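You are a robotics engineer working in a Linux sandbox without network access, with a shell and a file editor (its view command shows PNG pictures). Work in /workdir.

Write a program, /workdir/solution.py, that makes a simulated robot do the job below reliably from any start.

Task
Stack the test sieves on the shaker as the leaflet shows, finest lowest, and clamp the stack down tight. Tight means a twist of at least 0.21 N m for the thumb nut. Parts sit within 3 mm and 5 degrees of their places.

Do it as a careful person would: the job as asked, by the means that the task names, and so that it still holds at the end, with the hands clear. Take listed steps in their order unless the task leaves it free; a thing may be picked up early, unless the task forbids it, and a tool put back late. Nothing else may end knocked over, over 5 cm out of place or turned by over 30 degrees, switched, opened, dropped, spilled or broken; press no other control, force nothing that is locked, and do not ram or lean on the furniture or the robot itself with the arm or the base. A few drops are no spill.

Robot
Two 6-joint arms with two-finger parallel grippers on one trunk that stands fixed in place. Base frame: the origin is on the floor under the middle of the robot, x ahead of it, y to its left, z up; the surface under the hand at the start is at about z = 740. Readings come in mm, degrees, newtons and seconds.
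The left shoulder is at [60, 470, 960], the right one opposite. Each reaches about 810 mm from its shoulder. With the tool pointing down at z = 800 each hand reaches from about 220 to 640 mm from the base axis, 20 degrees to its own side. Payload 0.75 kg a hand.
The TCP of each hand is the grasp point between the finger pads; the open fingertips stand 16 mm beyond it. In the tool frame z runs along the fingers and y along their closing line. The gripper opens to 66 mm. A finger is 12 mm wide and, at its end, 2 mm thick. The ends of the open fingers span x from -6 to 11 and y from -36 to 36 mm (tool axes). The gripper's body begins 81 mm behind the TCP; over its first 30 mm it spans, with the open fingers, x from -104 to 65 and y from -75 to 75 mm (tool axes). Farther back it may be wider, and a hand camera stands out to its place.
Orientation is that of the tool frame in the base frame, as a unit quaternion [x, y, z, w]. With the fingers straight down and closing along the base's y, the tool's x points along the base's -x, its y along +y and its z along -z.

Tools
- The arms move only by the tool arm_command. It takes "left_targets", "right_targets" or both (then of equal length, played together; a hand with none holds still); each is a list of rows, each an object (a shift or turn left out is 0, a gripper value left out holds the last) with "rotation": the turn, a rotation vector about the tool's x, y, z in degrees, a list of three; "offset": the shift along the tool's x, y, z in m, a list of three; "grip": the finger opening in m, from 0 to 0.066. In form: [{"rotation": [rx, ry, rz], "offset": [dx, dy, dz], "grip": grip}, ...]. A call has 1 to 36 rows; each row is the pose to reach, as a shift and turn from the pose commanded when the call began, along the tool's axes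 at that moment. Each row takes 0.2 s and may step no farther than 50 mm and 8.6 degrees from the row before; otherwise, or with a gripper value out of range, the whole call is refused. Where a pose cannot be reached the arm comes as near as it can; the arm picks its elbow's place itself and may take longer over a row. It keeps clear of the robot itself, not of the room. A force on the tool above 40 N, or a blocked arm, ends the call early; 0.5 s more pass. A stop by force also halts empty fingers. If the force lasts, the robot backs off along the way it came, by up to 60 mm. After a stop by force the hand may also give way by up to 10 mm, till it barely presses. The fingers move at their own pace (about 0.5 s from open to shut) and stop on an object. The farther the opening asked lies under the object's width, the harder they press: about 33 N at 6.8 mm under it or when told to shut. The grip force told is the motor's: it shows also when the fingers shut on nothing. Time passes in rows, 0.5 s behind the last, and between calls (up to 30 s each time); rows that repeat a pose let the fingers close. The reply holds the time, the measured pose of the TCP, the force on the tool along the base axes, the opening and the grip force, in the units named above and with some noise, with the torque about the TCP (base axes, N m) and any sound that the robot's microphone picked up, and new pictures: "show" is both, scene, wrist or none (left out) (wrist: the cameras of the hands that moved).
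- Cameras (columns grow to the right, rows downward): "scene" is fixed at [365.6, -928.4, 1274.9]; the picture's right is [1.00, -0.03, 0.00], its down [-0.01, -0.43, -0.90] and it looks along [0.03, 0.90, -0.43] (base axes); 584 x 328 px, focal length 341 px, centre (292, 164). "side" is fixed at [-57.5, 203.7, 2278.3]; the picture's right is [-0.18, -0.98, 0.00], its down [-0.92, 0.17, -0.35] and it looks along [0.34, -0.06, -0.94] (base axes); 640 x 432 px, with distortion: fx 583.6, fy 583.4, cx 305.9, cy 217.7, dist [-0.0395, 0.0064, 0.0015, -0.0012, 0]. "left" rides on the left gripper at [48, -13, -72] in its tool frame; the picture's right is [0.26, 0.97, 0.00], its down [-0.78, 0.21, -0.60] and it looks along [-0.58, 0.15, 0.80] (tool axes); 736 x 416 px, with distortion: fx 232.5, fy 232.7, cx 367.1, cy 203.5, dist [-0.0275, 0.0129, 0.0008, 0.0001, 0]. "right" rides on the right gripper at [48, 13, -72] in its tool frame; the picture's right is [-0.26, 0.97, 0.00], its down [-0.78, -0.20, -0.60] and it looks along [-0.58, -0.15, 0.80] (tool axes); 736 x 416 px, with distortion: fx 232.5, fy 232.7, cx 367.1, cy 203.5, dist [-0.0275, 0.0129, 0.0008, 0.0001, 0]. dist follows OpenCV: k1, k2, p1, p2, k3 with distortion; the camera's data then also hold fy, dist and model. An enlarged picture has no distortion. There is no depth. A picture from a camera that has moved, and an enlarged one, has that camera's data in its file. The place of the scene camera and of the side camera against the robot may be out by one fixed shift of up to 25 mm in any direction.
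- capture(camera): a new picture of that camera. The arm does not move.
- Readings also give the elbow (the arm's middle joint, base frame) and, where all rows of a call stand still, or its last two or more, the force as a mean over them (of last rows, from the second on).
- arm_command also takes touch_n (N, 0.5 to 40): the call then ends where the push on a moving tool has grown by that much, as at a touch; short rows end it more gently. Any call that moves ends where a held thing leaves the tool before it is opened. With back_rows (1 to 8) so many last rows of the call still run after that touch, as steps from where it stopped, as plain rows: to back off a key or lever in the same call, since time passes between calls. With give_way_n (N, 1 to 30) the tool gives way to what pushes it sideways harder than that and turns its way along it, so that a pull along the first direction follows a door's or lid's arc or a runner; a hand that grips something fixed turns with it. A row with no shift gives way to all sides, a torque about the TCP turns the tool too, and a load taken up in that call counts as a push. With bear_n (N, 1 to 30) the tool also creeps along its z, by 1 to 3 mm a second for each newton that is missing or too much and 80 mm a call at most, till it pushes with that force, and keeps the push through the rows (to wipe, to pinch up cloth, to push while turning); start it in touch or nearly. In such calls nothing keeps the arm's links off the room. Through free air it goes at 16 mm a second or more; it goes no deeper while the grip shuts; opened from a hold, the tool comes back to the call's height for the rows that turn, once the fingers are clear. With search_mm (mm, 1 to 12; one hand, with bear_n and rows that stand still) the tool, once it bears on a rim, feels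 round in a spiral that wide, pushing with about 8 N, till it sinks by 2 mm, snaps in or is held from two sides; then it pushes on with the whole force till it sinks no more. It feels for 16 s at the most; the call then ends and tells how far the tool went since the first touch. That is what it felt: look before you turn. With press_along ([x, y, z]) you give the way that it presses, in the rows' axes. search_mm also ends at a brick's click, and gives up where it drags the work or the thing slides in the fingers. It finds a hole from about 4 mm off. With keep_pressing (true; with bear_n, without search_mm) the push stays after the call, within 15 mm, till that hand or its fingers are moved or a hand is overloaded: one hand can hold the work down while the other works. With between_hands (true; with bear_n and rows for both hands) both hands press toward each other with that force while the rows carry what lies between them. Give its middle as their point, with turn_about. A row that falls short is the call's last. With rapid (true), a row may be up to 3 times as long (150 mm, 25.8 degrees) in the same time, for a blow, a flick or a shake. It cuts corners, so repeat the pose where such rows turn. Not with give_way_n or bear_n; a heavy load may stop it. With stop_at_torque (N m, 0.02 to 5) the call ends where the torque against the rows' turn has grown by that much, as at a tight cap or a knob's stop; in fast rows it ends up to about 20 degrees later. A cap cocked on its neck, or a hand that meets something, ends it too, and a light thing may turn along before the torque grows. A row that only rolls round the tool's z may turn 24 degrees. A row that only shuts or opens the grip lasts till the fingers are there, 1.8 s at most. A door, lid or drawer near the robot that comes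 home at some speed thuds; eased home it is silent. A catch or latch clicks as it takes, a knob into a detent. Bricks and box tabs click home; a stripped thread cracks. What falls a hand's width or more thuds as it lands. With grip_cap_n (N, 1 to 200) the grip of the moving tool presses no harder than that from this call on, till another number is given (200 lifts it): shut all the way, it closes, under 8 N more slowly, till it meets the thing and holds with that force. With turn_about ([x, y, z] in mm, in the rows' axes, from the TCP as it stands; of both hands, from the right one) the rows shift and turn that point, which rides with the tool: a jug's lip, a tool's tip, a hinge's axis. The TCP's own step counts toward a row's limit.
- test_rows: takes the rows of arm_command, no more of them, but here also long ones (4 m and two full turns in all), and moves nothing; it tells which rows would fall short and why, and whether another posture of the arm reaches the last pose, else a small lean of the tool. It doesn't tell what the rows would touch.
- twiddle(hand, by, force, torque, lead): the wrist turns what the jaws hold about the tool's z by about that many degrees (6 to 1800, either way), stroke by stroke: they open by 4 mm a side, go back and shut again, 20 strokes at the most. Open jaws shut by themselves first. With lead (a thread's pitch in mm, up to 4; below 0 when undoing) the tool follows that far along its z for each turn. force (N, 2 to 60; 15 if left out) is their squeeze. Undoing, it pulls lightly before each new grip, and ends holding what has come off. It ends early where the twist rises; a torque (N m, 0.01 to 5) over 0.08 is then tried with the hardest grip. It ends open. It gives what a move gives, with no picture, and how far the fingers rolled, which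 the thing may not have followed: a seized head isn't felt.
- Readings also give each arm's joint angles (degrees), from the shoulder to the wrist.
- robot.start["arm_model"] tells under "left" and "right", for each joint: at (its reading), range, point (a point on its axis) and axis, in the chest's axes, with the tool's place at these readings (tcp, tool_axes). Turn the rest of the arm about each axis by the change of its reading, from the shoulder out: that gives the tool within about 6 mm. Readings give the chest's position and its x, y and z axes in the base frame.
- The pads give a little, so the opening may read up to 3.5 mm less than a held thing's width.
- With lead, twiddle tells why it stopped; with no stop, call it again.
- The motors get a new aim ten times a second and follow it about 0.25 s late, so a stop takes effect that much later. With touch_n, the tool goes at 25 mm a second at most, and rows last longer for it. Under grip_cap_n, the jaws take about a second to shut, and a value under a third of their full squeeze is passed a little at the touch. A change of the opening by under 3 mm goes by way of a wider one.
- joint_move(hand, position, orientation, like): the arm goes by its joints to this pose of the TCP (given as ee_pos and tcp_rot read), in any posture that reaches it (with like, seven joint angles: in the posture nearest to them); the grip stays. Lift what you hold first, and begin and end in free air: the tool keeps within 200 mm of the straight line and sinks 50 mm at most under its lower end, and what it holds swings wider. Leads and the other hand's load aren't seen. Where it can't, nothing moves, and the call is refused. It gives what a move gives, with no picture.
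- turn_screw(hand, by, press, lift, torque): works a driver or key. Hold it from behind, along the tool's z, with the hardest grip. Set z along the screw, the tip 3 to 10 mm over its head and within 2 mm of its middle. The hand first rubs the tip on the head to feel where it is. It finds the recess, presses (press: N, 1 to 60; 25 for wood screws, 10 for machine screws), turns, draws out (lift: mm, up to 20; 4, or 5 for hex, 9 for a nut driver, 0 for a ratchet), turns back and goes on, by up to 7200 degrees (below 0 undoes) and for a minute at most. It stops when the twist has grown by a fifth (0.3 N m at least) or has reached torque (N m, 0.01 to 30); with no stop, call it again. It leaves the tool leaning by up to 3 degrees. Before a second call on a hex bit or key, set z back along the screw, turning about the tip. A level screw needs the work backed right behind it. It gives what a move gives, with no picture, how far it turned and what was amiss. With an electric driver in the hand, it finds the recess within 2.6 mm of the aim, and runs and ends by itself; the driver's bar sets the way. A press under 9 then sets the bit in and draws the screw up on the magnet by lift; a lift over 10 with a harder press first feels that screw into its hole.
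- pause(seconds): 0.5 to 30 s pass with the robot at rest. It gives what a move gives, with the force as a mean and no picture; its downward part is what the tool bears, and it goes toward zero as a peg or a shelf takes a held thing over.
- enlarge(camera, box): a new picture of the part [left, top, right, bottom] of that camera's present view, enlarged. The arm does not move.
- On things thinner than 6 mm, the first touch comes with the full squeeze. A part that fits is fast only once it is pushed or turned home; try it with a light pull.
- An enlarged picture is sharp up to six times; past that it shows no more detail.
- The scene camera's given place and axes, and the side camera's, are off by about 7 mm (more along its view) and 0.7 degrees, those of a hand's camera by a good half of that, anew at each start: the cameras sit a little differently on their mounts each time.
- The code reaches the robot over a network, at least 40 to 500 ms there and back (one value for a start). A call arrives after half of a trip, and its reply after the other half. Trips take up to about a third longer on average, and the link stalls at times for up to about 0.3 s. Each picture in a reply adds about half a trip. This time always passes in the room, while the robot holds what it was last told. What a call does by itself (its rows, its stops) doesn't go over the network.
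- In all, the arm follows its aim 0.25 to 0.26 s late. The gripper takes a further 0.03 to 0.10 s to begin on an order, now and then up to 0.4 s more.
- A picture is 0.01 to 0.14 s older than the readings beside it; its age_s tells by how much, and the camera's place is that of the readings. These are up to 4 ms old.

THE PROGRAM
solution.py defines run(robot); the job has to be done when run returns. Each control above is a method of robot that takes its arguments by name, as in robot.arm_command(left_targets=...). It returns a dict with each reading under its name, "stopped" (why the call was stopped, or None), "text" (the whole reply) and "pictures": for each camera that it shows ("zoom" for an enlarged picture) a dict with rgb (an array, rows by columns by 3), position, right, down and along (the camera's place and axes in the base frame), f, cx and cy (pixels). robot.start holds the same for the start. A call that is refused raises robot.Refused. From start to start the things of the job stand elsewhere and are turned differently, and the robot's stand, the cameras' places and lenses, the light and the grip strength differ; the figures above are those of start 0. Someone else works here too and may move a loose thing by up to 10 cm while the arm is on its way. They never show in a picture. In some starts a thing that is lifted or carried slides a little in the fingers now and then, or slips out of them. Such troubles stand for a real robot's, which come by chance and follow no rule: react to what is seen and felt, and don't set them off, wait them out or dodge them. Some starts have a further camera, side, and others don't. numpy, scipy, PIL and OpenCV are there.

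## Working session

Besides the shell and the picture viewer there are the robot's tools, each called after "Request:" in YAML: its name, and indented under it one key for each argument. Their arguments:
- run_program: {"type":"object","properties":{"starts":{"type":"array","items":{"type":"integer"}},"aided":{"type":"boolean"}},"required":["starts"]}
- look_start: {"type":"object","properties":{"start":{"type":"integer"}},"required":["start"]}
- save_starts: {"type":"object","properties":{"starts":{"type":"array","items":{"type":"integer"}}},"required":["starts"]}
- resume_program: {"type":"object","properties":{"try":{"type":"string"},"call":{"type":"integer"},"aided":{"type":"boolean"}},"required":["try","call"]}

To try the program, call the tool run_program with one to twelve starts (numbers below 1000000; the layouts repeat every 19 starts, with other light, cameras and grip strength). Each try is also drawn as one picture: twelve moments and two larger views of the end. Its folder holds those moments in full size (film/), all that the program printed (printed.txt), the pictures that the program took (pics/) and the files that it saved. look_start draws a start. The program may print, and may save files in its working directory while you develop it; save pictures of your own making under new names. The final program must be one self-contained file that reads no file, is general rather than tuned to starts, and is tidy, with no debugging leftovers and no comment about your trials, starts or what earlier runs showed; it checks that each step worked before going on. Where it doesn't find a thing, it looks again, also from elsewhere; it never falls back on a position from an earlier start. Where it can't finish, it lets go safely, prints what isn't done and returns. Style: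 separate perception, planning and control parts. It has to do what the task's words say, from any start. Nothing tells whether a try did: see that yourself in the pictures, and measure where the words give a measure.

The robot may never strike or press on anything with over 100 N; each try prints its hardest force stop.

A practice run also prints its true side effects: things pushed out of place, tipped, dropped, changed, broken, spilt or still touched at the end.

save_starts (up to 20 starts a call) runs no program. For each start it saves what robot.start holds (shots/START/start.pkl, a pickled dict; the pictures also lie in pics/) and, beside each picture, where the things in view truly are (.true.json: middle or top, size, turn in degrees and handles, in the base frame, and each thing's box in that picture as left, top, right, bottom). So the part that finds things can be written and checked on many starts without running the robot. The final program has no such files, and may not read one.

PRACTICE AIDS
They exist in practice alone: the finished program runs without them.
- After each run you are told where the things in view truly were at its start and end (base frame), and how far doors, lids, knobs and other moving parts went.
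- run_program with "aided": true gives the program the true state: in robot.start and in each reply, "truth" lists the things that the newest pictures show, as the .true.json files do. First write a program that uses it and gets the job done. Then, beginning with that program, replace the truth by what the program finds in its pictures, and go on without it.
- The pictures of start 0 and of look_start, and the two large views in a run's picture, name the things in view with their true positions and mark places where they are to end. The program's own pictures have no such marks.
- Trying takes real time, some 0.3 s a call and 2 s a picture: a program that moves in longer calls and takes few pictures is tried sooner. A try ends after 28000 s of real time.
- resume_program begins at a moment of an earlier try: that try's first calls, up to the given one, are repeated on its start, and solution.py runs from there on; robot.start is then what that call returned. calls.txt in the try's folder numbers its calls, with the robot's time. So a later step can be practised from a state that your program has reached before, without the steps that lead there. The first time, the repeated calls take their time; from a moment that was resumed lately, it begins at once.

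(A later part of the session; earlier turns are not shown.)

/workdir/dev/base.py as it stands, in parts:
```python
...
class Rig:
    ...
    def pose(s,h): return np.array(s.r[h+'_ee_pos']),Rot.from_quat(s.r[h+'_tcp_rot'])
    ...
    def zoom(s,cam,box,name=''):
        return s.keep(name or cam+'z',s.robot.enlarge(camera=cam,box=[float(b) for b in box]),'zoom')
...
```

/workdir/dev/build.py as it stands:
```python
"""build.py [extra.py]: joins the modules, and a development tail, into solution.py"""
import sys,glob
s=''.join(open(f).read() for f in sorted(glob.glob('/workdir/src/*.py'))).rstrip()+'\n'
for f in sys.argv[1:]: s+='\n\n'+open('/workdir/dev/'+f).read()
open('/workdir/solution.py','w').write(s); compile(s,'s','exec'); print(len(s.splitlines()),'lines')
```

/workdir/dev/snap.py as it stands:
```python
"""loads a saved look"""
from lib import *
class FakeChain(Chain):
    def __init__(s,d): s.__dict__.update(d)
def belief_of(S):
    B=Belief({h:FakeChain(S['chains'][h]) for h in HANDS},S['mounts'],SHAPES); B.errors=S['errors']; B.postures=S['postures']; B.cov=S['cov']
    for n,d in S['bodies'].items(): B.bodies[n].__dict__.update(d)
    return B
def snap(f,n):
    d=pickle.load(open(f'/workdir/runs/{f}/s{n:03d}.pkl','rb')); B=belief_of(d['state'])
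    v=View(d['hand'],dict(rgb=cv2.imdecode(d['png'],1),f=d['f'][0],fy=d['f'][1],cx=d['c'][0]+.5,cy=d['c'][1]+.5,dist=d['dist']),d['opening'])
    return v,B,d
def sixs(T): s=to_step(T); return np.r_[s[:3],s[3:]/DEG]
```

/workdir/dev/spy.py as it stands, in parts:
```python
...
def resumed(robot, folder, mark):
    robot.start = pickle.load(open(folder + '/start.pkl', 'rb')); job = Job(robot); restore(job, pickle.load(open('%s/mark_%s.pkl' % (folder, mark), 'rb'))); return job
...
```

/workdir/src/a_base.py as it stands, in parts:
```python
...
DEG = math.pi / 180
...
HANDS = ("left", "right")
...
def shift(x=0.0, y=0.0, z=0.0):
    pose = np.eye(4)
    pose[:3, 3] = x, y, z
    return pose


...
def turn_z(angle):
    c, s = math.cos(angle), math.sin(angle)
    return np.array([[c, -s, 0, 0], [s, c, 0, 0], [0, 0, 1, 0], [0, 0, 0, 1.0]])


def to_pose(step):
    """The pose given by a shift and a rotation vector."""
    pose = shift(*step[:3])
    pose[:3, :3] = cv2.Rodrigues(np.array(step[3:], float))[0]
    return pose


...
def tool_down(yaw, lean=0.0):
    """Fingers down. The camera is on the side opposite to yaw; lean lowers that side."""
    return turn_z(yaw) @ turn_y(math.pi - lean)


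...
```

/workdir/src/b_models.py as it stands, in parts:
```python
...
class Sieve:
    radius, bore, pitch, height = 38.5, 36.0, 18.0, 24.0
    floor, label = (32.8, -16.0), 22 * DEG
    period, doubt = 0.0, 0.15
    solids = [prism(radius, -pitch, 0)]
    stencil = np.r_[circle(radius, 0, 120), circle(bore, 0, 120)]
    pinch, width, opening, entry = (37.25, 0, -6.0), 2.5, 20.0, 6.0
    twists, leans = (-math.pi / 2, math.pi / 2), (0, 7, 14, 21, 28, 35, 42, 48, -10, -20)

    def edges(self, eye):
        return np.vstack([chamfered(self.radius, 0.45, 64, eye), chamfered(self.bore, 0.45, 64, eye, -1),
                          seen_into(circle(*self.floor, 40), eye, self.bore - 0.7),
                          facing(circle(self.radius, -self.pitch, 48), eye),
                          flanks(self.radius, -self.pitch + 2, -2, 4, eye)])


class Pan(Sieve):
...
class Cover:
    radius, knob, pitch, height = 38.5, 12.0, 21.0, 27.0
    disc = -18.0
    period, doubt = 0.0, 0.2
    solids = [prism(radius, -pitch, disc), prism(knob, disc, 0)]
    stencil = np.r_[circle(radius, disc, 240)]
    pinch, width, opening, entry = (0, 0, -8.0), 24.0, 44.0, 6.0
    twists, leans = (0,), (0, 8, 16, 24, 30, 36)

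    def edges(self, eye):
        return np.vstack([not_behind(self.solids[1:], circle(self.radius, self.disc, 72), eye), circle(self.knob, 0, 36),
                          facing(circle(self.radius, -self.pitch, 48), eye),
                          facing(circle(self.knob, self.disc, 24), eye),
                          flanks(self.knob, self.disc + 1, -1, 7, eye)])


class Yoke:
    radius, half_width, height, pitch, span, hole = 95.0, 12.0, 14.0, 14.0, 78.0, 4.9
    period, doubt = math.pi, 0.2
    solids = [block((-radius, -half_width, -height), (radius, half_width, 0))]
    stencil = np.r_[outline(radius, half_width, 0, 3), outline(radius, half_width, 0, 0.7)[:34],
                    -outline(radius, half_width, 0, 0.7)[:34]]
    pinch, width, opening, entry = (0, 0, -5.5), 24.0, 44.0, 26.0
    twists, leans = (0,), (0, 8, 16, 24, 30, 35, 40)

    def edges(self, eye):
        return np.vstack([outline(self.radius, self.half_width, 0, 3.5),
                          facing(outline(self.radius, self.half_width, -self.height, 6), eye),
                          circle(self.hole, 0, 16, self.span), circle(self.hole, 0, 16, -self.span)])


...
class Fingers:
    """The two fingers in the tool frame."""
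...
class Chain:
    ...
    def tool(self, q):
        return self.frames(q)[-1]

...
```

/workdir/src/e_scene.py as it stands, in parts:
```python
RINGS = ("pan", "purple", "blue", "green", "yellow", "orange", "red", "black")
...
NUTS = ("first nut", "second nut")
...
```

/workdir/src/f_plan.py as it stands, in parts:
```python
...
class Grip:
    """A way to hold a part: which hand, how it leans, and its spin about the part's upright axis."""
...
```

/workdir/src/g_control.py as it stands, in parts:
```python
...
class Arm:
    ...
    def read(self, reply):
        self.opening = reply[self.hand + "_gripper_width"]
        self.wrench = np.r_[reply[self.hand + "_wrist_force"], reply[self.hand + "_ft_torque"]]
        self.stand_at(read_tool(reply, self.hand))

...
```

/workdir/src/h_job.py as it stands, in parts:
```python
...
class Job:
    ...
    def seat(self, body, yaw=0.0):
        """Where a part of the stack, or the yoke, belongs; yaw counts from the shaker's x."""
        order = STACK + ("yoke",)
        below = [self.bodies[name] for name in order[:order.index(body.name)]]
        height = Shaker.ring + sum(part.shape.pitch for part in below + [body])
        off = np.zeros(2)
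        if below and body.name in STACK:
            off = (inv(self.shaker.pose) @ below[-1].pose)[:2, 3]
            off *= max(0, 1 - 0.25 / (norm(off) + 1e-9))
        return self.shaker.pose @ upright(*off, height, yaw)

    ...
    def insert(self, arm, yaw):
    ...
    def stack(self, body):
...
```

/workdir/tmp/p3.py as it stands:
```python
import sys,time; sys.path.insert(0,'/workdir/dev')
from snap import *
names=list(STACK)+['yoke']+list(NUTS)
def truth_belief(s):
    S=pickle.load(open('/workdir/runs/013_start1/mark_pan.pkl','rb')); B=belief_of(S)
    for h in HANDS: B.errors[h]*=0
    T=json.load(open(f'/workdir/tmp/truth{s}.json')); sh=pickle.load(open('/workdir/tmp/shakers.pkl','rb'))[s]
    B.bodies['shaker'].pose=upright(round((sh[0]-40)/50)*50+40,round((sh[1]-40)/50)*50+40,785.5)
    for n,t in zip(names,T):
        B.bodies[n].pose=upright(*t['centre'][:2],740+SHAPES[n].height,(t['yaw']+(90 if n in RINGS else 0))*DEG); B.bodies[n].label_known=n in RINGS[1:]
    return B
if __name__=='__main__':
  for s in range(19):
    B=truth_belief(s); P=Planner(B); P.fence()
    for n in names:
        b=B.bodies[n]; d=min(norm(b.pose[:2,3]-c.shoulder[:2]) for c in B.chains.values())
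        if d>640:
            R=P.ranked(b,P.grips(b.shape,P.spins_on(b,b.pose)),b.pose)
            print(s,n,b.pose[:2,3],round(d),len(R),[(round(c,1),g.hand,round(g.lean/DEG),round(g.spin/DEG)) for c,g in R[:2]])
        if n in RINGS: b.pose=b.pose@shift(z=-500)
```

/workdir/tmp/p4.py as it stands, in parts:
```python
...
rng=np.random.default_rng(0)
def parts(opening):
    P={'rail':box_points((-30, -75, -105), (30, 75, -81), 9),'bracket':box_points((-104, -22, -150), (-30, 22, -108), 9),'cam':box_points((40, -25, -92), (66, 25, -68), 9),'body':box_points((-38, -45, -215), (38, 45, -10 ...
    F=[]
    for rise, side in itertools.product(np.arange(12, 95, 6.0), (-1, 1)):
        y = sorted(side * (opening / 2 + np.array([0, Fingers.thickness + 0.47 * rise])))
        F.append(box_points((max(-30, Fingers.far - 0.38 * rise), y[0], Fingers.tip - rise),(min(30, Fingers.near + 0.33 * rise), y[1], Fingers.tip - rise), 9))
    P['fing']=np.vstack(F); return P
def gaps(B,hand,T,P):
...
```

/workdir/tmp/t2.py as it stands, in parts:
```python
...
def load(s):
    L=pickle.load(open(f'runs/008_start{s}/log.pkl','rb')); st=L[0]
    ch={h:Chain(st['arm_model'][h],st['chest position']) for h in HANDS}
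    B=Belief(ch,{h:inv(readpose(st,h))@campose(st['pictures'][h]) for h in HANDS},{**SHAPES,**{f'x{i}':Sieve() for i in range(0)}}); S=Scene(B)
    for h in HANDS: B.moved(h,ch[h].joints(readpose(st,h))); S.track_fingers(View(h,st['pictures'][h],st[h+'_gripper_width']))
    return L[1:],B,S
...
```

```bash
cd /workdir && cat > tmp/p5.py <<'EOF'
import sys,time; sys.path.insert(0,'/workdir/tmp')
from p4 import *
for s,n in ((0,NUTS[0]),(6,NUTS[0]),(11,NUTS[0]),(12,NUTS[0]),(17,NUTS[1]),(14,'black'),(17,'black')):
    B=truth_belief(s); b=B.bodies[n]; nut=n in NUTS; P=parts(3); P['fing']=P['fing'][P['fing'][:,2]<-15]
    hand=min(HANDS,key=lambda h:norm(b.pose[:2,3]-B.chains[h].shoulder[:2]))
    for mode in (('tip','lasso') if nut else ('tip','grip')):
        def T_of(x):
            a=np.array([np.cos(x[3]*DEG),np.sin(x[3]*DEG),0])
            if mode=='tip':
                R=turn_z(x[0]*DEG)@to_pose([0,0,0,x[2]*DEG,0,0])@tool_down(0,x[1]*DEG)
                p=b.pose[:3,3]+((0,0,-1) if nut else 30*a+(0,0,-6))
                return shift(*p)@R@shift(-Fingers.middle,0,-Fingers.tip)
            g=Grip(hand,Pan(),np.sign(x[2])*np.pi/2,x[1]*DEG,x[0]*DEG)
            return g.tool(shift(*(10*a+(0,0,17)))@b.pose if nut else b.pose)
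        def f(x):
            v=min(gaps(B,hand,T_of(x),P)[0].values())
            if mode=='lasso': v=min(v,10+3*(b.pose[0,3]+10*np.cos(x[3]*DEG)-38.5-72-B.bodies['shaker'].pose[0,3]))
            return -v
        X=np.c_[rng.uniform(-180,180,1500),rng.uniform(-55,55,1500),rng.uniform(-55,55,1500),rng.uniform(-180,180,1500)]
        X=X[np.argsort([f(x) for x in X])[:8]]
        r=min((minimize(f,x,method='Nelder-Mead',options=dict(maxfev=250,initial_simplex=x+np.r_[np.zeros((1,4)),8*np.eye(4)])) for x in X),key=lambda r:r.fun)
        g,q=gaps(B,hand,T_of(r.x),P)
        print(s,n[-5:],hand,mode,'best %.1f'%-r.fun,r.x.round(),{k:round(v) for k,v in g.items() if v<-r.fun+3},(q/DEG).round())
EOF
OMP_NUM_THREADS=1 python tmp/p5.py
```

```text
0 t nut left tip best 11.0 [ -4.  17. -32.  63.] {'limit': 11, 'rail': 11, 'cam': 11, 'fing': 13, 'fore': 11} [29. 77. 31. 27. 44. 15.]
0 t nut left lasso best 20.5 [ 42. -35.  15.  94.] {'limit': 20, 'bracket': 20, 'fing': 20, 'fore': 21} [ 28.  74.  36.  18.  38. 149.]
6 t nut left tip best 4.3 [-14.  22. -30. -39.] {'limit': 4, 'rail': 6, 'cam': 6, 'body': 4, 'fing': 4} [33. 80. 27. 27. 44. 11.]
6 t nut left lasso best 14.8 [ 43. -35.  11.  78.] {'limit': 15, 'body': 15, 'fing': 15} [ 33.  76.  32.  13.  38. 158.]
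11 t nut left tip best 8.3 [ 127.  -42.   -1. -108.] {'limit': 8, 'bracket': 8, 'fing': 8} [ 31.  78.  33.  27.  31. 139.]
11 t nut left lasso best 19.0 [ 49. -44.  13. 117.] {'limit': 19, 'bracket': 19, 'fing': 19} [ 30.  75.  40.  19.  24. 155.]
12 t nut left tip best 6.6 [-21.  19. -33.  23.] {'limit': 7, 'cam': 8, 'fing': 7} [29. 79. 29. 37. 52. -4.]
12 t nut left lasso best 17.2 [ 49. -27.  22.  27.] {'limit': 17, 'body': 17, 'fing': 17} [ 33.  75.  31.   5.  46. 169.]
17 d nut left tip best -0.9 [-110.    4.   38.  -82.] {'limit': -1, 'rail': 0, 'bracket': 0, 'body': -1, 'fing': -1, 'fore': 0} [ 35.  81.  24.  -8.  37. -72.]
17 d nut left lasso best 7.3 [ 44. -46.  42. 113.] {'limit': 7, 'bracket': 7, 'fing': 7} [ 25.  79.  33.  33.  29. 135.]
14 black left tip best 7.0 [-16.  30. -14. 128.] {'limit': 7, 'cam': 7, 'body': 8, 'fing': 7} [30. 79. 27.  7. 42. 14.]
14 black left grip best -1.9 [ 73. -39.  20.  17.] {'limit': -2, 'bracket': -2, 'body': -2} [  32.   82.   25.  -16.   36. -155.]
17 black right tip best 28.3 [  34.   46.    0. -146.] {'limit': 28, 'cam': 30, 'fing': 28} [-34.  72.  48.  -0.  15.   0.]
17 black right grip best 11.5 [137.  55. -54.  28.] {'limit': 11, 'cam': 11, 'fing': 13} [-34.  77.  42. -56.  12.  63.]
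```

Request:
look_start:
  start: 6

```text
time: 0.0
left_ee_pos: [259.4, 129.5, 1119.1]
left_tcp_rot: [0.001, 1.0, 0.008, -0.004]
left_wrist_force: [0.0, -0.3, -0.8]
left_ft_torque: [0.01, -0.05, -0.03]
left_gripper_width: 65.8
left_grasp_force: 0.1
left_joint angles: [59.6, 9.3, 0.0, 66.8, 0.0, 105.0, 59.4]
left_elbow: [114.2, 377.2, 1246.9]
right_ee_pos: [269.4, -104.1, 1064.3]
right_tcp_rot: [-0.002, 1.0, -0.009, -0.004]
right_wrist_force: [-0.3, -0.2, -0.6]
right_ft_torque: [-0.02, 0.0, 0.01]
right_gripper_width: 65.9
right_grasp_force: 0.0
right_joint angles: [60.2, 13.2, 0.0, 71.9, 0.0, 96.0, 60.0]
right_elbow: [124.8, -357.9, 1238.9]
chest position: [-0.2, -0.0, 959.8]
chest axes: [[1.0, 0.0, 0.0], [0.0, 1.0, 0.0], [0.0, 0.0, 1.0]]
pictures: runs/014_start6/pics/000_scene.png, runs/014_start6/pics/000_right.png, runs/014_start6/pics/000_left.png, runs/014_start6/pics/000_side.png
```

View /workdir/runs/014_start6/pics/000_scene.png

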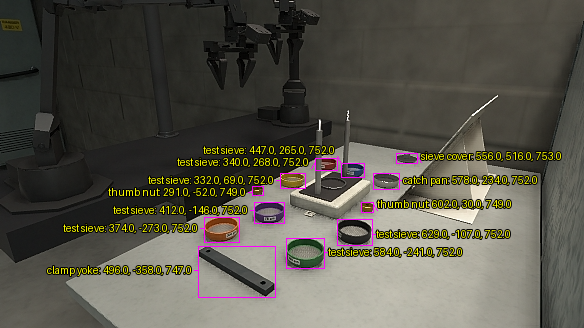

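```bash
cd /workdir && ls runs/014_start6/pics runs/013_start1/film; python - <<'EOF'
import pickle
s=pickle.load(open('/workdir/runs/013_start1/start.pkl','rb'))
print(s['text']); print(s['arm_model']['left'])
EOF
```

```text
runs/013_start1/film:
00_0s.png
01_28s.png
02_55s.png
03_92s.png
04_119s.png
05_157s.png
06_196s.png
07_247s.png
08_306s.png
09_404s.png
10_514s.png
11_631s.png

runs/014_start6/pics:
000_left.json
000_left.png
000_right.json
000_right.png
000_scene.json
000_scene.png
000_side.json
000_side.png
time: 0.0
left_ee_pos: [307.9, 175.0, 1064.6]
left_tcp_rot: [0.002, 1.0, 0.008, -0.006]
left_wrist_force: [0.0, -0.5, 0.6]
left_ft_torque: [0.0, 0.05, -0.01]
left_gripper_width: 66.1
left_grasp_force: 0.0
left_joint angles: [49.9, 5.9, 0.0, 81.8, 0.0, 93.5, 49.7]
left_elbow: [120.1, 401.6, 1252.8]
right_ee_pos: [273.2, -94.6, 1063.8]
right_tcp_rot: [-0.001, 1.0, -0.009, -0.005]
right_wrist_force: [0.1, 0.4, 0.1]
right_ft_torque: [-0.02, 0.02, 0.0]
right_gripper_width: 66.6
right_grasp_force: 0.1
right_joint angles: [60.4, 15.5, 0.0, 68.7, 0.0, 97.0, 60.2]
right_elbow: [128.4, -352.6, 1231.1]
chest position: [-0.1, 0.0, 960.0]
chest axes: [[1.0, 0.0, 0.0], [0.0, 1.0, 0.0], [0.0, 0.0, 1.0]]
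{'at': [49.93, 5.88, 0.0, 81.8, 0.0, 93.53, 49.68], 'range': [[-175.0, 175.0], [-104.0, 70.0], [0.0, 0.0], [2.0, 178.0], [-175.0, 175.0], [-105.0, 126.0], [-175.0, 175.0]], 'point': [[60.0, 470.0, -48.0], [60.0, 470.0, 0.0], [60.0, 470.0, 0.0], [117.9, 401.1, 292.3], [246.6, 248.2, 300.4], [310.9, 171.8, 304.4], [309.5, 173.5, 199.7]], 'axis': [[0.0, 0.0, -1.0], [0.7652, 0.6437, 0.0], [0.0, 0.0, 0.0], [0.7652, 0.6437, 0.0], [-0.6432, 0.7646, -0.0404], [0.7652, 0.6437, 0.0], [0.0136, -0.0162, 0.9998]], 'slides': [False, False, False, False, False, False, False], 'tcp': [308.2, 175.0, 104.7], 'tool_axes': [[-0.9999, 0.0035, 0.0129], [0.0037, 0.9999, 0.0162], [-0.0128, 0.0162, -0.9998]]}
```

```bash
cd /workdir && grep -E "MOVE|release|rests|sink|insert" runs/013_start1/log.txt | cut -c1-170; python - <<'EOF'
import sys; sys.path.insert(0,'/workdir/dev')
from snap import *
S=pickle.load(open('/workdir/runs/013_start1/mark_end.pkl','rb')); B=belief_of(S)
for n in RINGS: print(n,sixs(inv(B.bodies['shaker'].pose)@B.bodies[n].pose))
print(sixs(B.bodies['shaker'].pose)); print(pickle.load(open('/workdir/runs/013_start1/mark_black.pkl','rb'))['calls'])
import glob
d=pickle.load(open(sorted(glob.glob('/workdir/runs/013_start1/s0*.pkl'))[-1],'rb')); print([(t['centre'],t['yaw']) for t in d['truth']])
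EOF
```

```text
[16 35s] MOVE pan  left twist -90 lean -10 spin 120 turn 75 cost 2.1 None 0.5s
[25 55s]   sink 18.0 [ 0.36  0.25  1.12 -0.04 -0.15 -0.15] F [-0.9   0.    1.5   0.02  0.07 -0.07] w 20.3
[28 58s]  insert left 
[62 121s]   sink 11.5 [ 0.59  1.21 -3.48 -0.09  0.07  0.12] F [-0.2   1.8   6.3   0.12  0.14  0.  ] w 1.9
[62 121s]  release pan [-1.45  0.38  1.48  0.06 -0.04 -0.32]
[65 124s]  rests True [ 0.24 -0.2   0.56  1.16 -1.43  0.  ]
[65 124s] MOVE purple label right twist -90 lean 28 spin 222 turn -86 cost 4.4 None 0.0s
[74 148s]   sink 17.3 [-0.08  1.3   0.55  0.04  0.02  0.  ] F [ 0.4  -0.1   3.3  -0.09  0.09  0.04] w 19.6
[77 151s]  insert right 
[105 200s]   sink 11.1 [-0.31 -0.53 -1.59 -0.26  0.06 -0.07] F [ 0.6   3.6   4.4  -0.07  0.1  -0.07] w 1.0
[105 200s]  release purple [ 0.06  0.27 -0.41 -0.12  0.21  0.11]
[108 203s]  rests True [ 0.08  0.28 -0.18  0.   -0.15 -0.  ]
[108 203s] MOVE blue label left twist -90 lean 0 spin 377 turn 163 cost 2.1 None 0.1s
[115 222s]   sink 15.9 [-0.16  2.27 -1.46  0.07  0.08 -0.15] F [ 1.3  -0.1   2.7   0.09  0.06 -0.08] w 19.7
[118 224s]  insert left 
[145 277s]   sink 9.7 [ 1.34  0.36 -1.66  0.14 -0.08  0.05] F [-2.    2.3   4.3   0.18 -0.04 -0.06] w 0.6
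[145 277s]  release blue [ 1.03  0.01 -0.34  0.4  -0.38  0.07]
[148 280s]  rests True [-0.38  0.3  -0.12 -0.02  0.09 -0.  ]
[151 290s] MOVE green label right twist -90 lean 0 spin 485 turn 115 cost 2.5 [316.41  42.71] 1.3s
[159 306s]   sink 17.4 [ 1.19  2.04  1.9   0.23 -0.4   0.01] F [-2.8   0.2   2.3  -0.09  0.09 -0.05] w 20.2
[167 322s]   sink 10.9 [-0.56 -0.02 -1.95 -0.11  0.04  0.01] F [-3.6  -5.7   5.3  -0.11 -0.04 -0.05] w 0.4
[167 322s]  release green [ 0.    0.   -0.55 -0.32  0.17  0.  ]
[170 325s]  rests True [ 0.21 -0.52  0.01 -0.    0.01  0.01]
[170 325s] MOVE green label left twist -90 lean -10 spin 105 turn 90 cost 1.6 None 0.1s
[179 348s]   sink 16.0 [ 0.17  0.45 -0.17  0.01  0.06 -0.28] F [ 0.8  -0.7   3.5   0.1   0.    0.02] w 19.5
[182 350s]  insert left 
[201 386s]   sink 10.9 [-0.63  0.84 -1.39  0.02 -0.01 -0.03] F [ 4.1  -4.1   5.9   0.21  0.06 -0.02] w 1.2
[201 386s]  release green [ 0.38 -0.87 -0.61 -0.37  0.54  0.34]
[204 389s]  rests True [ 1.05 -0.59  0.22 -1.69  0.18 -0.01]
[204 389s] MOVE yellow label left twist -90 lean -10 spin 268 turn -87 cost 2.1 None 0.1s
[215 420s]   sink 16.7 [ 0.93 -0.19 -0.77 -0.09 -0.12  0.07] F [-1.1   0.9   3.7  -0.01  0.1  -0.02] w 20.2
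[218 422s]  insert left 
[242 475s]   sink 9.7 [-0.18  0.4  -1.69  0.1   0.07 -0.18] F [ 3.5  -1.9   5.4   0.16  0.13 -0.01] w 0.5
[242 475s]  release yellow [-0.18  0.11 -0.31 -0.17 -0.17  0.5 ]
[245 478s]  rests True [ 0.81 -0.24 -0.27 -0.15 -0.21 -0.01]
[250 491s] MOVE orange  right twist -90 lean 35 spin 60 turn 75 cost 4.1 None 0.0s
[256 505s]   sink 17.9 [ 1.22  2.07  1.4   0.45 -0.31 -0.04] F [-1.3  -0.7   3.   -0.1   0.02 -0.04] w 20.1
[259 508s]  insert right 
[278 544s]   sink 10.8 [-0.92  0.27 -1.12 -0.16  0.09 -0.03] F [-2.7  -3.1   3.1  -0.07  0.04 -0.06] w 1.8
[278 544s]  release orange [ 0.31 -1.25 -0.88 -0.37  0.39  0.3 ]
[281 547s]  rests True [-0.33 -1.28 -0.13 -0.29 -0.07  0.  ]
[281 547s] MOVE red label left twist -90 lean -10 spin 442 turn 98 cost 1.4 None 0.2s
[288 564s]   sink 16.9 [-0.17  0.91 -0.7  -0.03 -0.21 -0.05] F [-0.1   0.4   2.7   0.02  0.06 -0.07] w 19.4
[291 567s]  insert left 
[314 617s]   sink 11.6 [-0.26  0.5  -1.78  0.25  0.06 -0.23] F [ 8.9  -6.9  11.1   0.22  0.12 -0.07] w 0.6
[314 617s]  release red [-0.37  0.48 -0.22 -0.05  0.21 -0.05]
[317 620s]  rests True [-0.99  0.62 -0.35  0.29 -0.16 -0.01]
pan [-0.03  0.05 24.48 -0.    0.   75.75]
purple [ 0.09  0.14 42.5  -0.    0.    0.02]
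blue [   0.29   -0.41   60.5    -0.     -0.   -179.99]
green [ 1.4  -0.76 78.56 -0.02  0.04 -0.02]
yellow [ 1.62 -0.73 96.46  0.   -0.02  0.01]
orange [  2.54  -1.3  114.5   -0.    -0.    75.48]
red [   3.23   -1.68  132.5     0.      0.   -180.  ]
black [ 150.06 -143.51  -21.48   -0.01   -0.02  144.36]
[490.92  41.88 785.5   -0.     0.03   0.33]
317
[([491.0, 40.0, 798.0], -2.0), ([491.0, 39.0, 816.0], -84.0), ([492.0, 39.0, 834.0], 90.0), ([492.0, 38.0, 852.0], 84.0), ([493.0, 38.0, 870.0], 90.0), ([494.0, 38.0, 888.0], -13.0), ([494.0, 38.0, 906.0], -88.0), ([639.0, -103.0, 752.0], 55.0), ([459.0, 537.0, 753.0], 42.0), ([464.0, -491.0, 747.0], -19.0), ([372.0, -10.0, 749.0], -112.0), ([348.0, 107.0, 749.0], -180.0), ([778.0, 285.0, 873.0], -94.0)]
```

```bash
cd /workdir && ls runs/002_start0/pics runs/003_start0/pics | head -40; cat dev/e1.py | head -30
```

```text
runs/002_start0/pics:
000_left.json
000_left.png
000_right.json
000_right.png
000_scene.json
000_scene.png
000_side.json
000_side.png
001_zoom.json
001_zoom.png
002_zoom.json
002_zoom.png
003_zoom.json
003_zoom.png
004_zoom.json
004_zoom.png
005_zoom.json
005_zoom.png
006_zoom.json
006_zoom.png
007_zoom.json
007_zoom.png

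runs/003_start0/pics:
000_left.json
000_left.png
000_right.json
000_right.png
000_scene.json
000_scene.png
000_side.json
000_side.png
006_zoom.json
006_zoom.png
007_zoom.json
007_zoom.png
008_right.json
008_right.png
013_zoom.json
def run(robot):
    print(os.getcwd(), os.path.exists('/workdir/dev'))
    g=Rig(robot); S=robot.start['pictures']
    P=[400,-330,930]
    g.move('left',[330,330,1080],down())
    for yaw in (0,90):
        for i in range(3): g.move('right',P,down(yaw))
        g.zoom_at('scene',S['scene'],[P[0],P[1],P[2]+110],240,'scene%d'%yaw)
        g.zoom_at('side',S['side'],[P[0],P[1],P[2]+110],200,'side%d'%yaw)
        g.cap('right')
    print(g.r['text'])
    g.move('right',P,down(90),grip=6,hold=3)
    g.zoom_at('scene',S['scene'],[P[0],P[1],P[2]+110],240,'scene90c')
    g.zoom_at('scene',S['scene'],[P[0],P[1],P[2]+30],100,'scene90cc')
    g.cap('right')
    g.move('right',P,down(0),grip=6,hold=3)
    g.zoom_at('scene',S['scene'],[P[0],P[1],P[2]+30],100,'scene0cc')
    g.zoom_at('side',S['side'],[480,80,850],200,'shaker')
    g.zoom_at('scene',S['scene'],[480,80,980],150,'shaker')
    g.save()
```

```bash
cd /workdir && python - <<'EOF'
import cv2,numpy as np,glob
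L=[cv2.resize(cv2.imread(f),(520,292)) for f in sorted(glob.glob('runs/002_start0/pics/*zoom.png'))]
while len(L)%3: L.append(L[0]*0)
cv2.imwrite('tmp/a.png',np.vstack([np.hstack(L[i:i+3]) for i in range(0,len(L),3)]))
EOF
```

```text
(no output)
```

View /workdir/tmp/a.png

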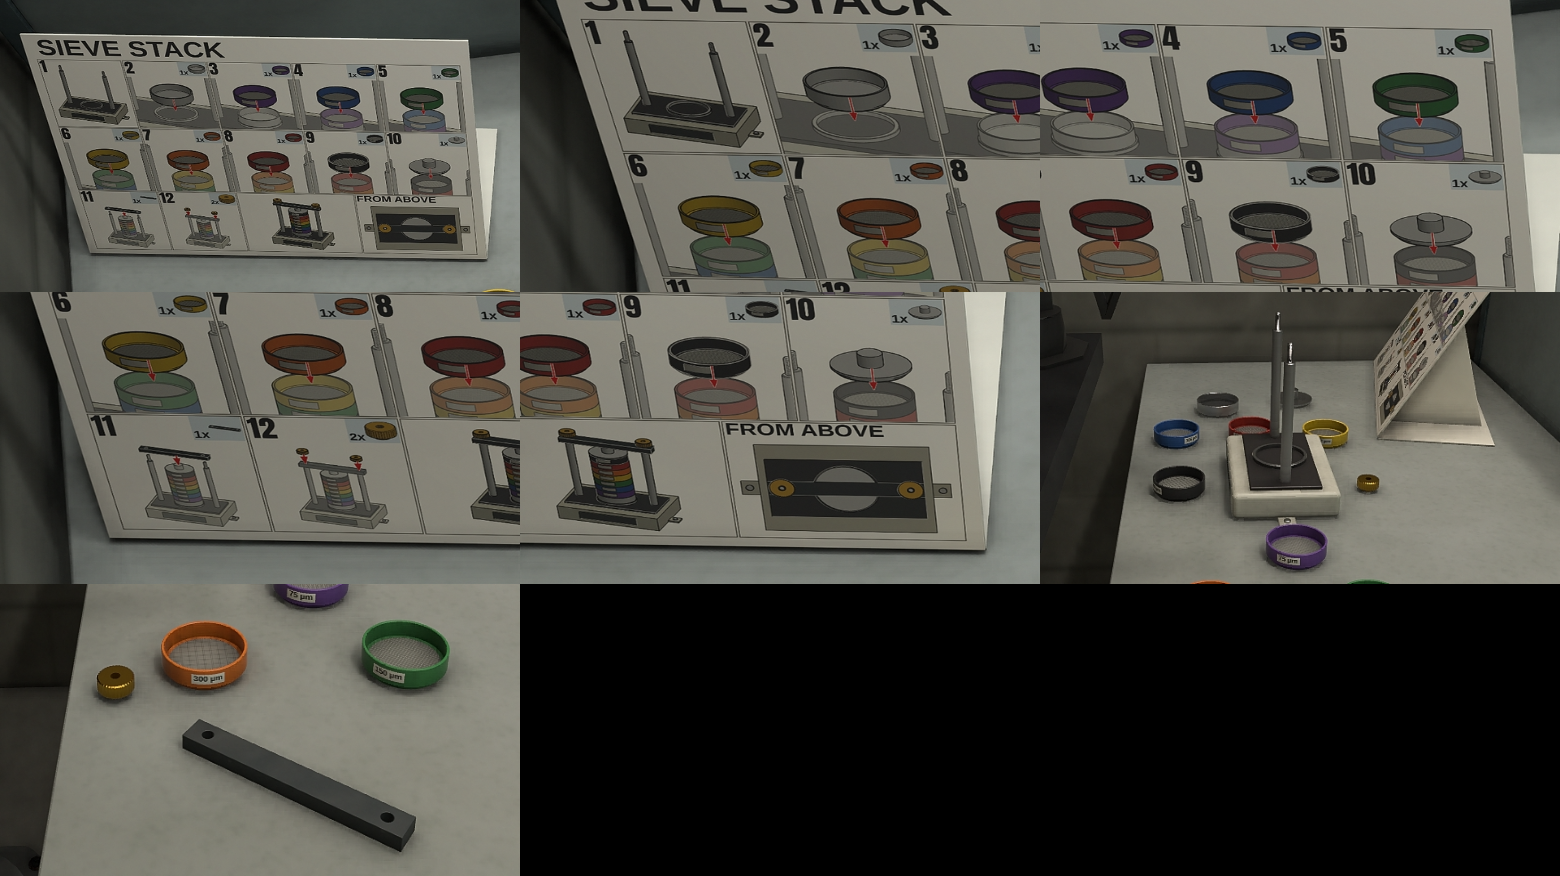

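```bash
cd /workdir && python - <<'EOF'
p='src/b_models.py'; s=open(p).read()
s=s.replace("(0, 7, 14, 21, 28, 35, 42, 48, -10, -20)","(0, 7, 14, 21, 28, 35, 42, 48, -10, -20, -35, -45)")
s=s.replace("twists, leans = (0,), (0, 8, 16, 24, 30, 36)","twists, leans = (0,), (0, 8, 16, 24, 30, 36, 42)")
s=s.replace("twists, leans = (0,), (0, 8, 16, 24, 30, 35, 40)","twists, leans = (0,), (0, 8, 16, 24, 30, 35, -24, -32, -40, -46)")
open(p,'w').write(s)
p='src/h_job.py'; s=open(p).read()
s=s.replace("off *= max(0, 1 - 0.25 / (norm(off) + 1e-9))","off *= max(0, 1 - 0.8 / (norm(off) + 1e-9))")
open(p,'w').write(s)
EOF
cat > dev/r1.py <<'EOF'
def main(robot):
    job = resumed(robot, '/workdir/runs/013_start1', 'black')
    for name in ('black', 'cover', 'yoke'): job.stack(job.bodies[name])
EOF
python dev/build.py spy.py r1.py
```

```text
1584 lines
```

Request:
resume_program:
  try: "013_start1"
  call: 317
  aided: true

```text
start 1: the program ran to its end; ended at 860 s after 117 calls; force stops 0; side effects: none; picture: runs/015_start1/film.png
truly, at the start (base frame, mm): catch pan middle [561.0, 424.0, 752.0], turned -82.0 degrees; test sieve middle [433.0, -159.0, 752.0], turned -3.0 degrees; test sieve middle [402.0, 238.0, 752.0], turned -73.0 degrees; test sieve middle [536.0, -298.0, 752.0], turned -116.0 degrees; test sieve middle [589.0, 242.0, 752.0], turned 178.0 degrees; test sieve middle [331.0, -304.0, 752.0], turned -87.0 degrees; test sieve middle [419.0, 382.0, 752.0], turned 171.0 degrees; test sieve middle [639.0, -103.0, 752.0], turned 55.0 degrees; sieve cover middle [459.0, 537.0, 753.0], turned 42.0 degrees; clamp yoke middle [464.0, -491.0, 747.0], turned -19.0 degrees; thumb nut middle [372.0, -10.0, 749.0], turned -112.0 degrees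; thumb nut middle [348.0, 107.0, 749.0], turned -180.0 degrees
truly, at the end (base frame, mm): catch pan middle [491.0, 40.0, 798.0], turned -2.0 degrees; test sieve middle [491.0, 39.0, 816.0], turned -84.0 degrees; test sieve middle [492.0, 39.0, 834.0], turned 90.0 degrees; test sieve middle [492.0, 38.0, 852.0], turned 84.0 degrees; test sieve middle [493.0, 38.0, 870.0], turned 90.0 degrees; test sieve middle [494.0, 38.0, 887.0], turned -13.0 degrees; test sieve middle [494.0, 38.0, 905.0], turned -88.0 degrees; test sieve middle [493.0, 38.0, 923.0], turned 88.0 degrees; sieve cover middle [493.0, 38.0, 943.0], turned -62.0 degrees; clamp yoke middle [490.0, 39.0, 965.0], turned 89.0 degrees; thumb nut middle [372.0, -10.0, 749.0], turned -112.0 degrees; thumb nut middle [348.0, 107.0, 749.0], turned -180.0 degrees; sieve leaflet middle [778.0, 285.0, 873.0], turned -94.0 degrees
```

```bash
cd /workdir && cut -c1-165 runs/015_start1/log.txt | sed -n '/MOVE cover/,$p' | grep -v "look" | sed 's/  */ /g'
```

```text
[344 673s] MOVE cover left twist 0 lean 16 spin 60 turn -105 cost 2.2 None 0.7s
[344 673s] pick cover left
[344 673s] park right
[347 683s] track cover OK sup 0.98 sh 0.90 sc 0.63 [ 1.15 -1.6 -0.17 0.1 -0.32 -0.14]
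[349 688s] dock [ -1.51 -1.01 -29.17 -0.29 0.13 0.02] -> [ 0.52 -0.45 0.64 0.17 -0.28 -0.18]
[350 688s] track cover OK sup 0.80 sh 0.93 sc 0.56 [ 0.22 0.16 0. 0.11 -0.09 -0.01]
[351 691s] sink 15.8 [ 1.14 0.11 -0.83 0.08 -0.17 0.12] F [-0.1 1.4 2.1 -0.03 0.1 -0.03] w 43.6
[354 694s] track cover OK sup 0.89 sh 0.62 sc 0.59 [-0.86 0.59 -0.43 0.96 0.08 -0. ]
[354 694s] insert left 
[356 702s] track cover OK sup 0.88 sh 0.63 sc 0.60 [-0.05 -0.09 0.12 -0.2 0.06 -0. ]
[356 702s] track shaker OK sup 0.93 sh 0.14 sc 0.77 [-0.94 1.43 -0.06 0. -0.07 -0.12]
[356 702s] track red OK sup 1.00 sh 0.20 sc 0.63 [-0.09 0.17 0.14 -0.09 -0.09 0.02]
[356 702s] track black OK sup 0.92 sh 0.30 sc 0.60 [-0.12 0.45 0.1 -0.09 -0.06 0.01]
[358 708s] dock [ 1.95 -0.79 -12.33 0.08 -0.27 0.41] -> [-2.91 -0.95 4.04 -0.53 -0.23 -0.55]
[359 708s] track cover OK sup 0.87 sh 0.63 sc 0.63 [-0.08 -0.08 0.74 -0.67 -0.43 -0. ]
[359 708s] track shaker OK sup 0.97 sh 0.13 sc 0.79 [-0.42 0.6 0.37 -0.04 -0.1 0.04]
[359 708s] track red OK sup 0.94 sh 0.20 sc 0.59 [-0.09 0.14 -0.05 -0.04 -0.02 0. ]
[359 708s] track black OK sup 0.83 sh 0.32 sc 0.57 [-0.2 0.12 -0.44 0.01 0.01 -0.03]
[361 713s] dock [-2.45 -1.6 1.42 -0.33 -0.8 -0.54] -> [-1.24 0.61 -0.96 0.04 -0.17 0.13]
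[363 718s] dock [-1.24 0.61 -0.96 0.04 -0.17 0.13] -> [ 2.07 1.4 -1.55 0.16 0.15 0.07]
[365 722s] dock [ 2.07 1.4 -1.55 0.16 0.15 0.07] -> [-0.86 -1.22 -3. 0.04 0.16 -0.07]
[367 727s] dock [-0.86 -1.22 -3. 0.04 0.16 -0.07] -> [-0.19 0.35 3.99 -0.22 -0.11 0.07]
[369 732s] dock [-0.19 0.35 3.99 -0.22 -0.11 0.07] -> [-0.33 -0.63 -2.65 0.2 0.07 0.23]
[370 732s] track cover OK sup 0.85 sh 0.63 sc 0.60 [ 0.36 0.37 -0.82 -1.26 1.27 0. ]
[370 732s] track shaker OK sup 0.89 sh 0.13 sc 0.76 [-0.74 1.11 0.13 0.01 -0.05 0.01]
[370 732s] track red OK sup 0.94 sh 0.19 sc 0.57 [ 0.17 -0.04 -0.05 0.06 0.08 -0. ]
[370 732s] track black OK sup 0.87 sh 0.34 sc 0.59 [ 0.18 0.09 -0.61 0.09 0.12 -0.03]
[372 737s] dock [-0.93 -0.95 -1.42 -1.03 -0.66 0.21] -> [ 1.01 0.76 3.2 -0.3 -0.16 -0.31]
[374 741s] dock [ 1.01 0.76 3.2 -0.3 -0.16 -0.31] -> [-0.45 -0.74 -3.24 -0.15 0.02 -0.09]
[376 746s] dock [-0.45 -0.74 -3.24 -0.15 0.02 -0.09] -> [ 0.05 -0.36 0.48 -0.34 -0.15 -0.23]
[377 748s] sink 10.0 [-0.18 1.23 -1.09 0.14 0.32 -0.02] F [ 9.2 -9.3 8.5 0.22 0.17 -0.1 ] w 22.9
[377 748s] release cover [ 0.92 0.29 -0.91 0.11 0.23 0.25]
[380 751s] track cover OK sup 0.91 sh 0.99 sc 0.67 [ 0.07 -0.16 -1.11 0.36 -0.2 -0. ]
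[380 751s] rests True [ 0.02 -0.13 -0.92 0.33 -0.18 0. ]
[380 751s] stack yoke
[380 751s] MOVE yoke right twist 0 lean 0 spin 342 turn 108 cost 3.0 [315.79 -93.03] 0.1s
[380 751s] pick yoke right
[380 751s] park left
[383 760s] track yoke OK sup 1.00 sh 0.75 sc 0.70 [-1.01 0.74 -0.9 -0.06 0.04 0.04]
[385 764s] dock [ 2.85 -0.42 -27.69 -0.18 -0.11 0.39] -> [-3.59 -0.31 -0.34 0.31 0.34 -0.44]
[386 764s] track yoke OK sup 0.99 sh 0.72 sc 0.71 [-0.93 -0.19 -1.03 -0.08 -0.02 -0.06]
[388 768s] dock [-2.72 -0.22 -0.99 0.24 0.27 -0.48] -> [-0.09 0.51 -0.27 0.36 0.32 -0.59]
[389 771s] sink 17.3 [ 0.59 0.2 0.78 0.02 -0. 0.02] F [-0.1 -0.1 2.9 0.06 0.09 -0.11] w 44.4
[392 774s] track yoke OK sup 1.00 sh 0.35 sc 0.81 [-0.28 0.89 0.51 0.34 -0.47 0.05]
[392 774s] set_down right 
[394 780s] track yoke OK sup 1.00 sh 0.35 sc 0.84 [-0.13 0.31 -0.64 -0.95 0.46 0.33]
[396 784s] dock [ 0.79 1.72 -14.52 -0.35 -0.65 -0.27] -> [ 0.14 -0.63 0.17 -0.15 0.12 -0.43]
[397 786s] sink 10.3 [ 0.5 0.93 -1.11 0.24 -0.09 0.09] F [-3.2 -3. 6.7 -0.24 0.1 -0.05] w 23.4
[397 786s] release yoke [-0. 0. -1.39 0.03 -0.09 0. ]
[400 789s] track yoke OK sup 1.00 sh 0.73 sc 0.80 [-0.02 -0.4 -1.69 -0.02 -0.15 -0.06]
[400 789s] rests True [ 0.63 -0.51 -0.01 -0. -0.01 -0.04]
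[400 789s] MOVE yoke left twist 0 lean 30 spin 270 turn 0 cost 2.8 None 0.0s
[400 789s] pick yoke left
[400 789s] park right
[403 800s] track yoke OK sup 1.00 sh 0.64 sc 0.82 [ 1.65 -0.81 -2.03 -0.12 -0.09 0.29]
[405 804s] dock [ -0.84 -4.38 -29.71 -0.09 0.24 0.35] -> [-0.98 1.78 1.42 0.07 -0.3 -0.17]
[406 804s] track yoke OK sup 1.00 sh 0.68 sc 0.81 [ 1.09 0.02 -0.65 -0.04 -0.27 0.06]
[407 808s] sink 15.1 [ 1.36 0.67 -1.3 0.05 -0.03 0.18] F [ 0.2 -0.7 2.9 0.09 0.08 0. ] w 44.1
[410 810s] track yoke OK sup 1.00 sh 0.41 sc 0.88 [ 0.31 -0.08 1.16 0.59 -0.19 0.1 ]
[410 810s] insert left 
[412 815s] track yoke OK sup 1.00 sh 0.42 sc 0.83 [ 0.35 0.02 0.09 -0.39 0. 0.03]
[412 815s] track shaker FAIL sup 0.00 sh 0.00 sc -inf [-0. 0. 0. -0. -0. -0.]
[412 815s] track black FAIL sup 0.00 sh 0.03 sc -inf [ 0. -0. 0. -0. -0. -0.]
[412 815s] track cover OK sup 0.95 sh 0.13 sc 0.87 [-1.25 0.29 -0.75 0.07 0.19 0.02]
[414 820s] dock [ 0.16 -1.62 -9.85 -0.21 -0.41 0.02] -> [-1.85 -0.06 -0.46 0. -0.2 -0.09]
[415 820s] track yoke OK sup 1.00 sh 0.42 sc 0.83 [ 0.32 0.03 0.04 -0.34 0.06 0.04]
[415 820s] track shaker FAIL sup 0.00 sh 0.00 sc -inf [ 0. -0. 0. 0. -0. 0.]
[415 820s] track black FAIL sup 0.00 sh 0.03 sc -inf [ 0. -0. -0. -0. -0. 0.]
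[415 820s] track cover OK sup 0.91 sh 0.24 sc 0.77 [ 0.18 -0.26 -0.72 0.08 0.02 -0.01]
[417 826s] dock [-1.92 -1.03 -2.73 -0.09 -0.39 -0.09] -> [ 1.18 1.05 -1.04 0.07 -0.34 -0.24]
[419 830s] dock [ 1.18 1.05 -1.04 0.07 -0.34 -0.24] -> [-0.6 -0.46 -0.35 -0.12 -0.48 -0.14]
[421 834s] dock [-0.6 -0.46 -0.35 -0.12 -0.48 -0.14] -> [ 0.45 0.98 1.63 -0.38 -0.36 -0.07]
[423 839s] dock [ 0.45 0.98 1.63 -0.38 -0.36 -0.07] -> [-0.95 -0.55 -1.57 -0.13 -0.03 -0.41]
[425 843s] dock [-0.95 -0.55 -1.57 -0.13 -0.03 -0.41] -> [ 0.04 -0.74 0.63 0.05 -0.36 -0.38]
[426 843s] track yoke OK sup 1.00 sh 0.42 sc 0.84 [ 0.36 0.03 -0.02 -0.15 0.06 0.02]
[426 843s] track shaker FAIL sup 0.00 sh 0.00 sc -inf [ 0. 0. 0. 0. -0. 0.]
[426 843s] track black FAIL sup 0.00 sh 0.05 sc -inf [ 0. -0. -0. -0. -0. -0.]
[426 843s] track cover OK sup 0.95 sh 0.15 sc 0.84 [-0.43 0.29 -0.29 0.05 0.05 0. ]
[428 848s] dock [ 0.17 -1.11 1. -0.08 -0.44 -0.32] -> [ 0.3 1.16 1.07 -0.2 -0.71 -0.28]
[430 852s] dock [ 0.3 1.16 1.07 -0.2 -0.71 -0.28] -> [ 0.04 -0.19 -1.12 0.02 -0.56 0.01]
[431 856s] sink 31.6 [ 0.96 2.07 -3.16 0.35 0.21 0.49] F [ 5.7 -3. 8.3 0.35 0.06 0.03] w 23.4
[431 856s] release yoke [ 1.78 -0.93 1.16 -0.35 -0.37 -0.5 ]
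[434 859s] track yoke OK sup 0.99 sh 0.62 sc 0.85 [-0.03 -0.84 -0.48 0.38 -1.04 -0.74]
[434 859s] rests True [ 0.11 -0.49 -0.33 0.08 -0.94 -0.65]
[434 859s] END cpu 13
```

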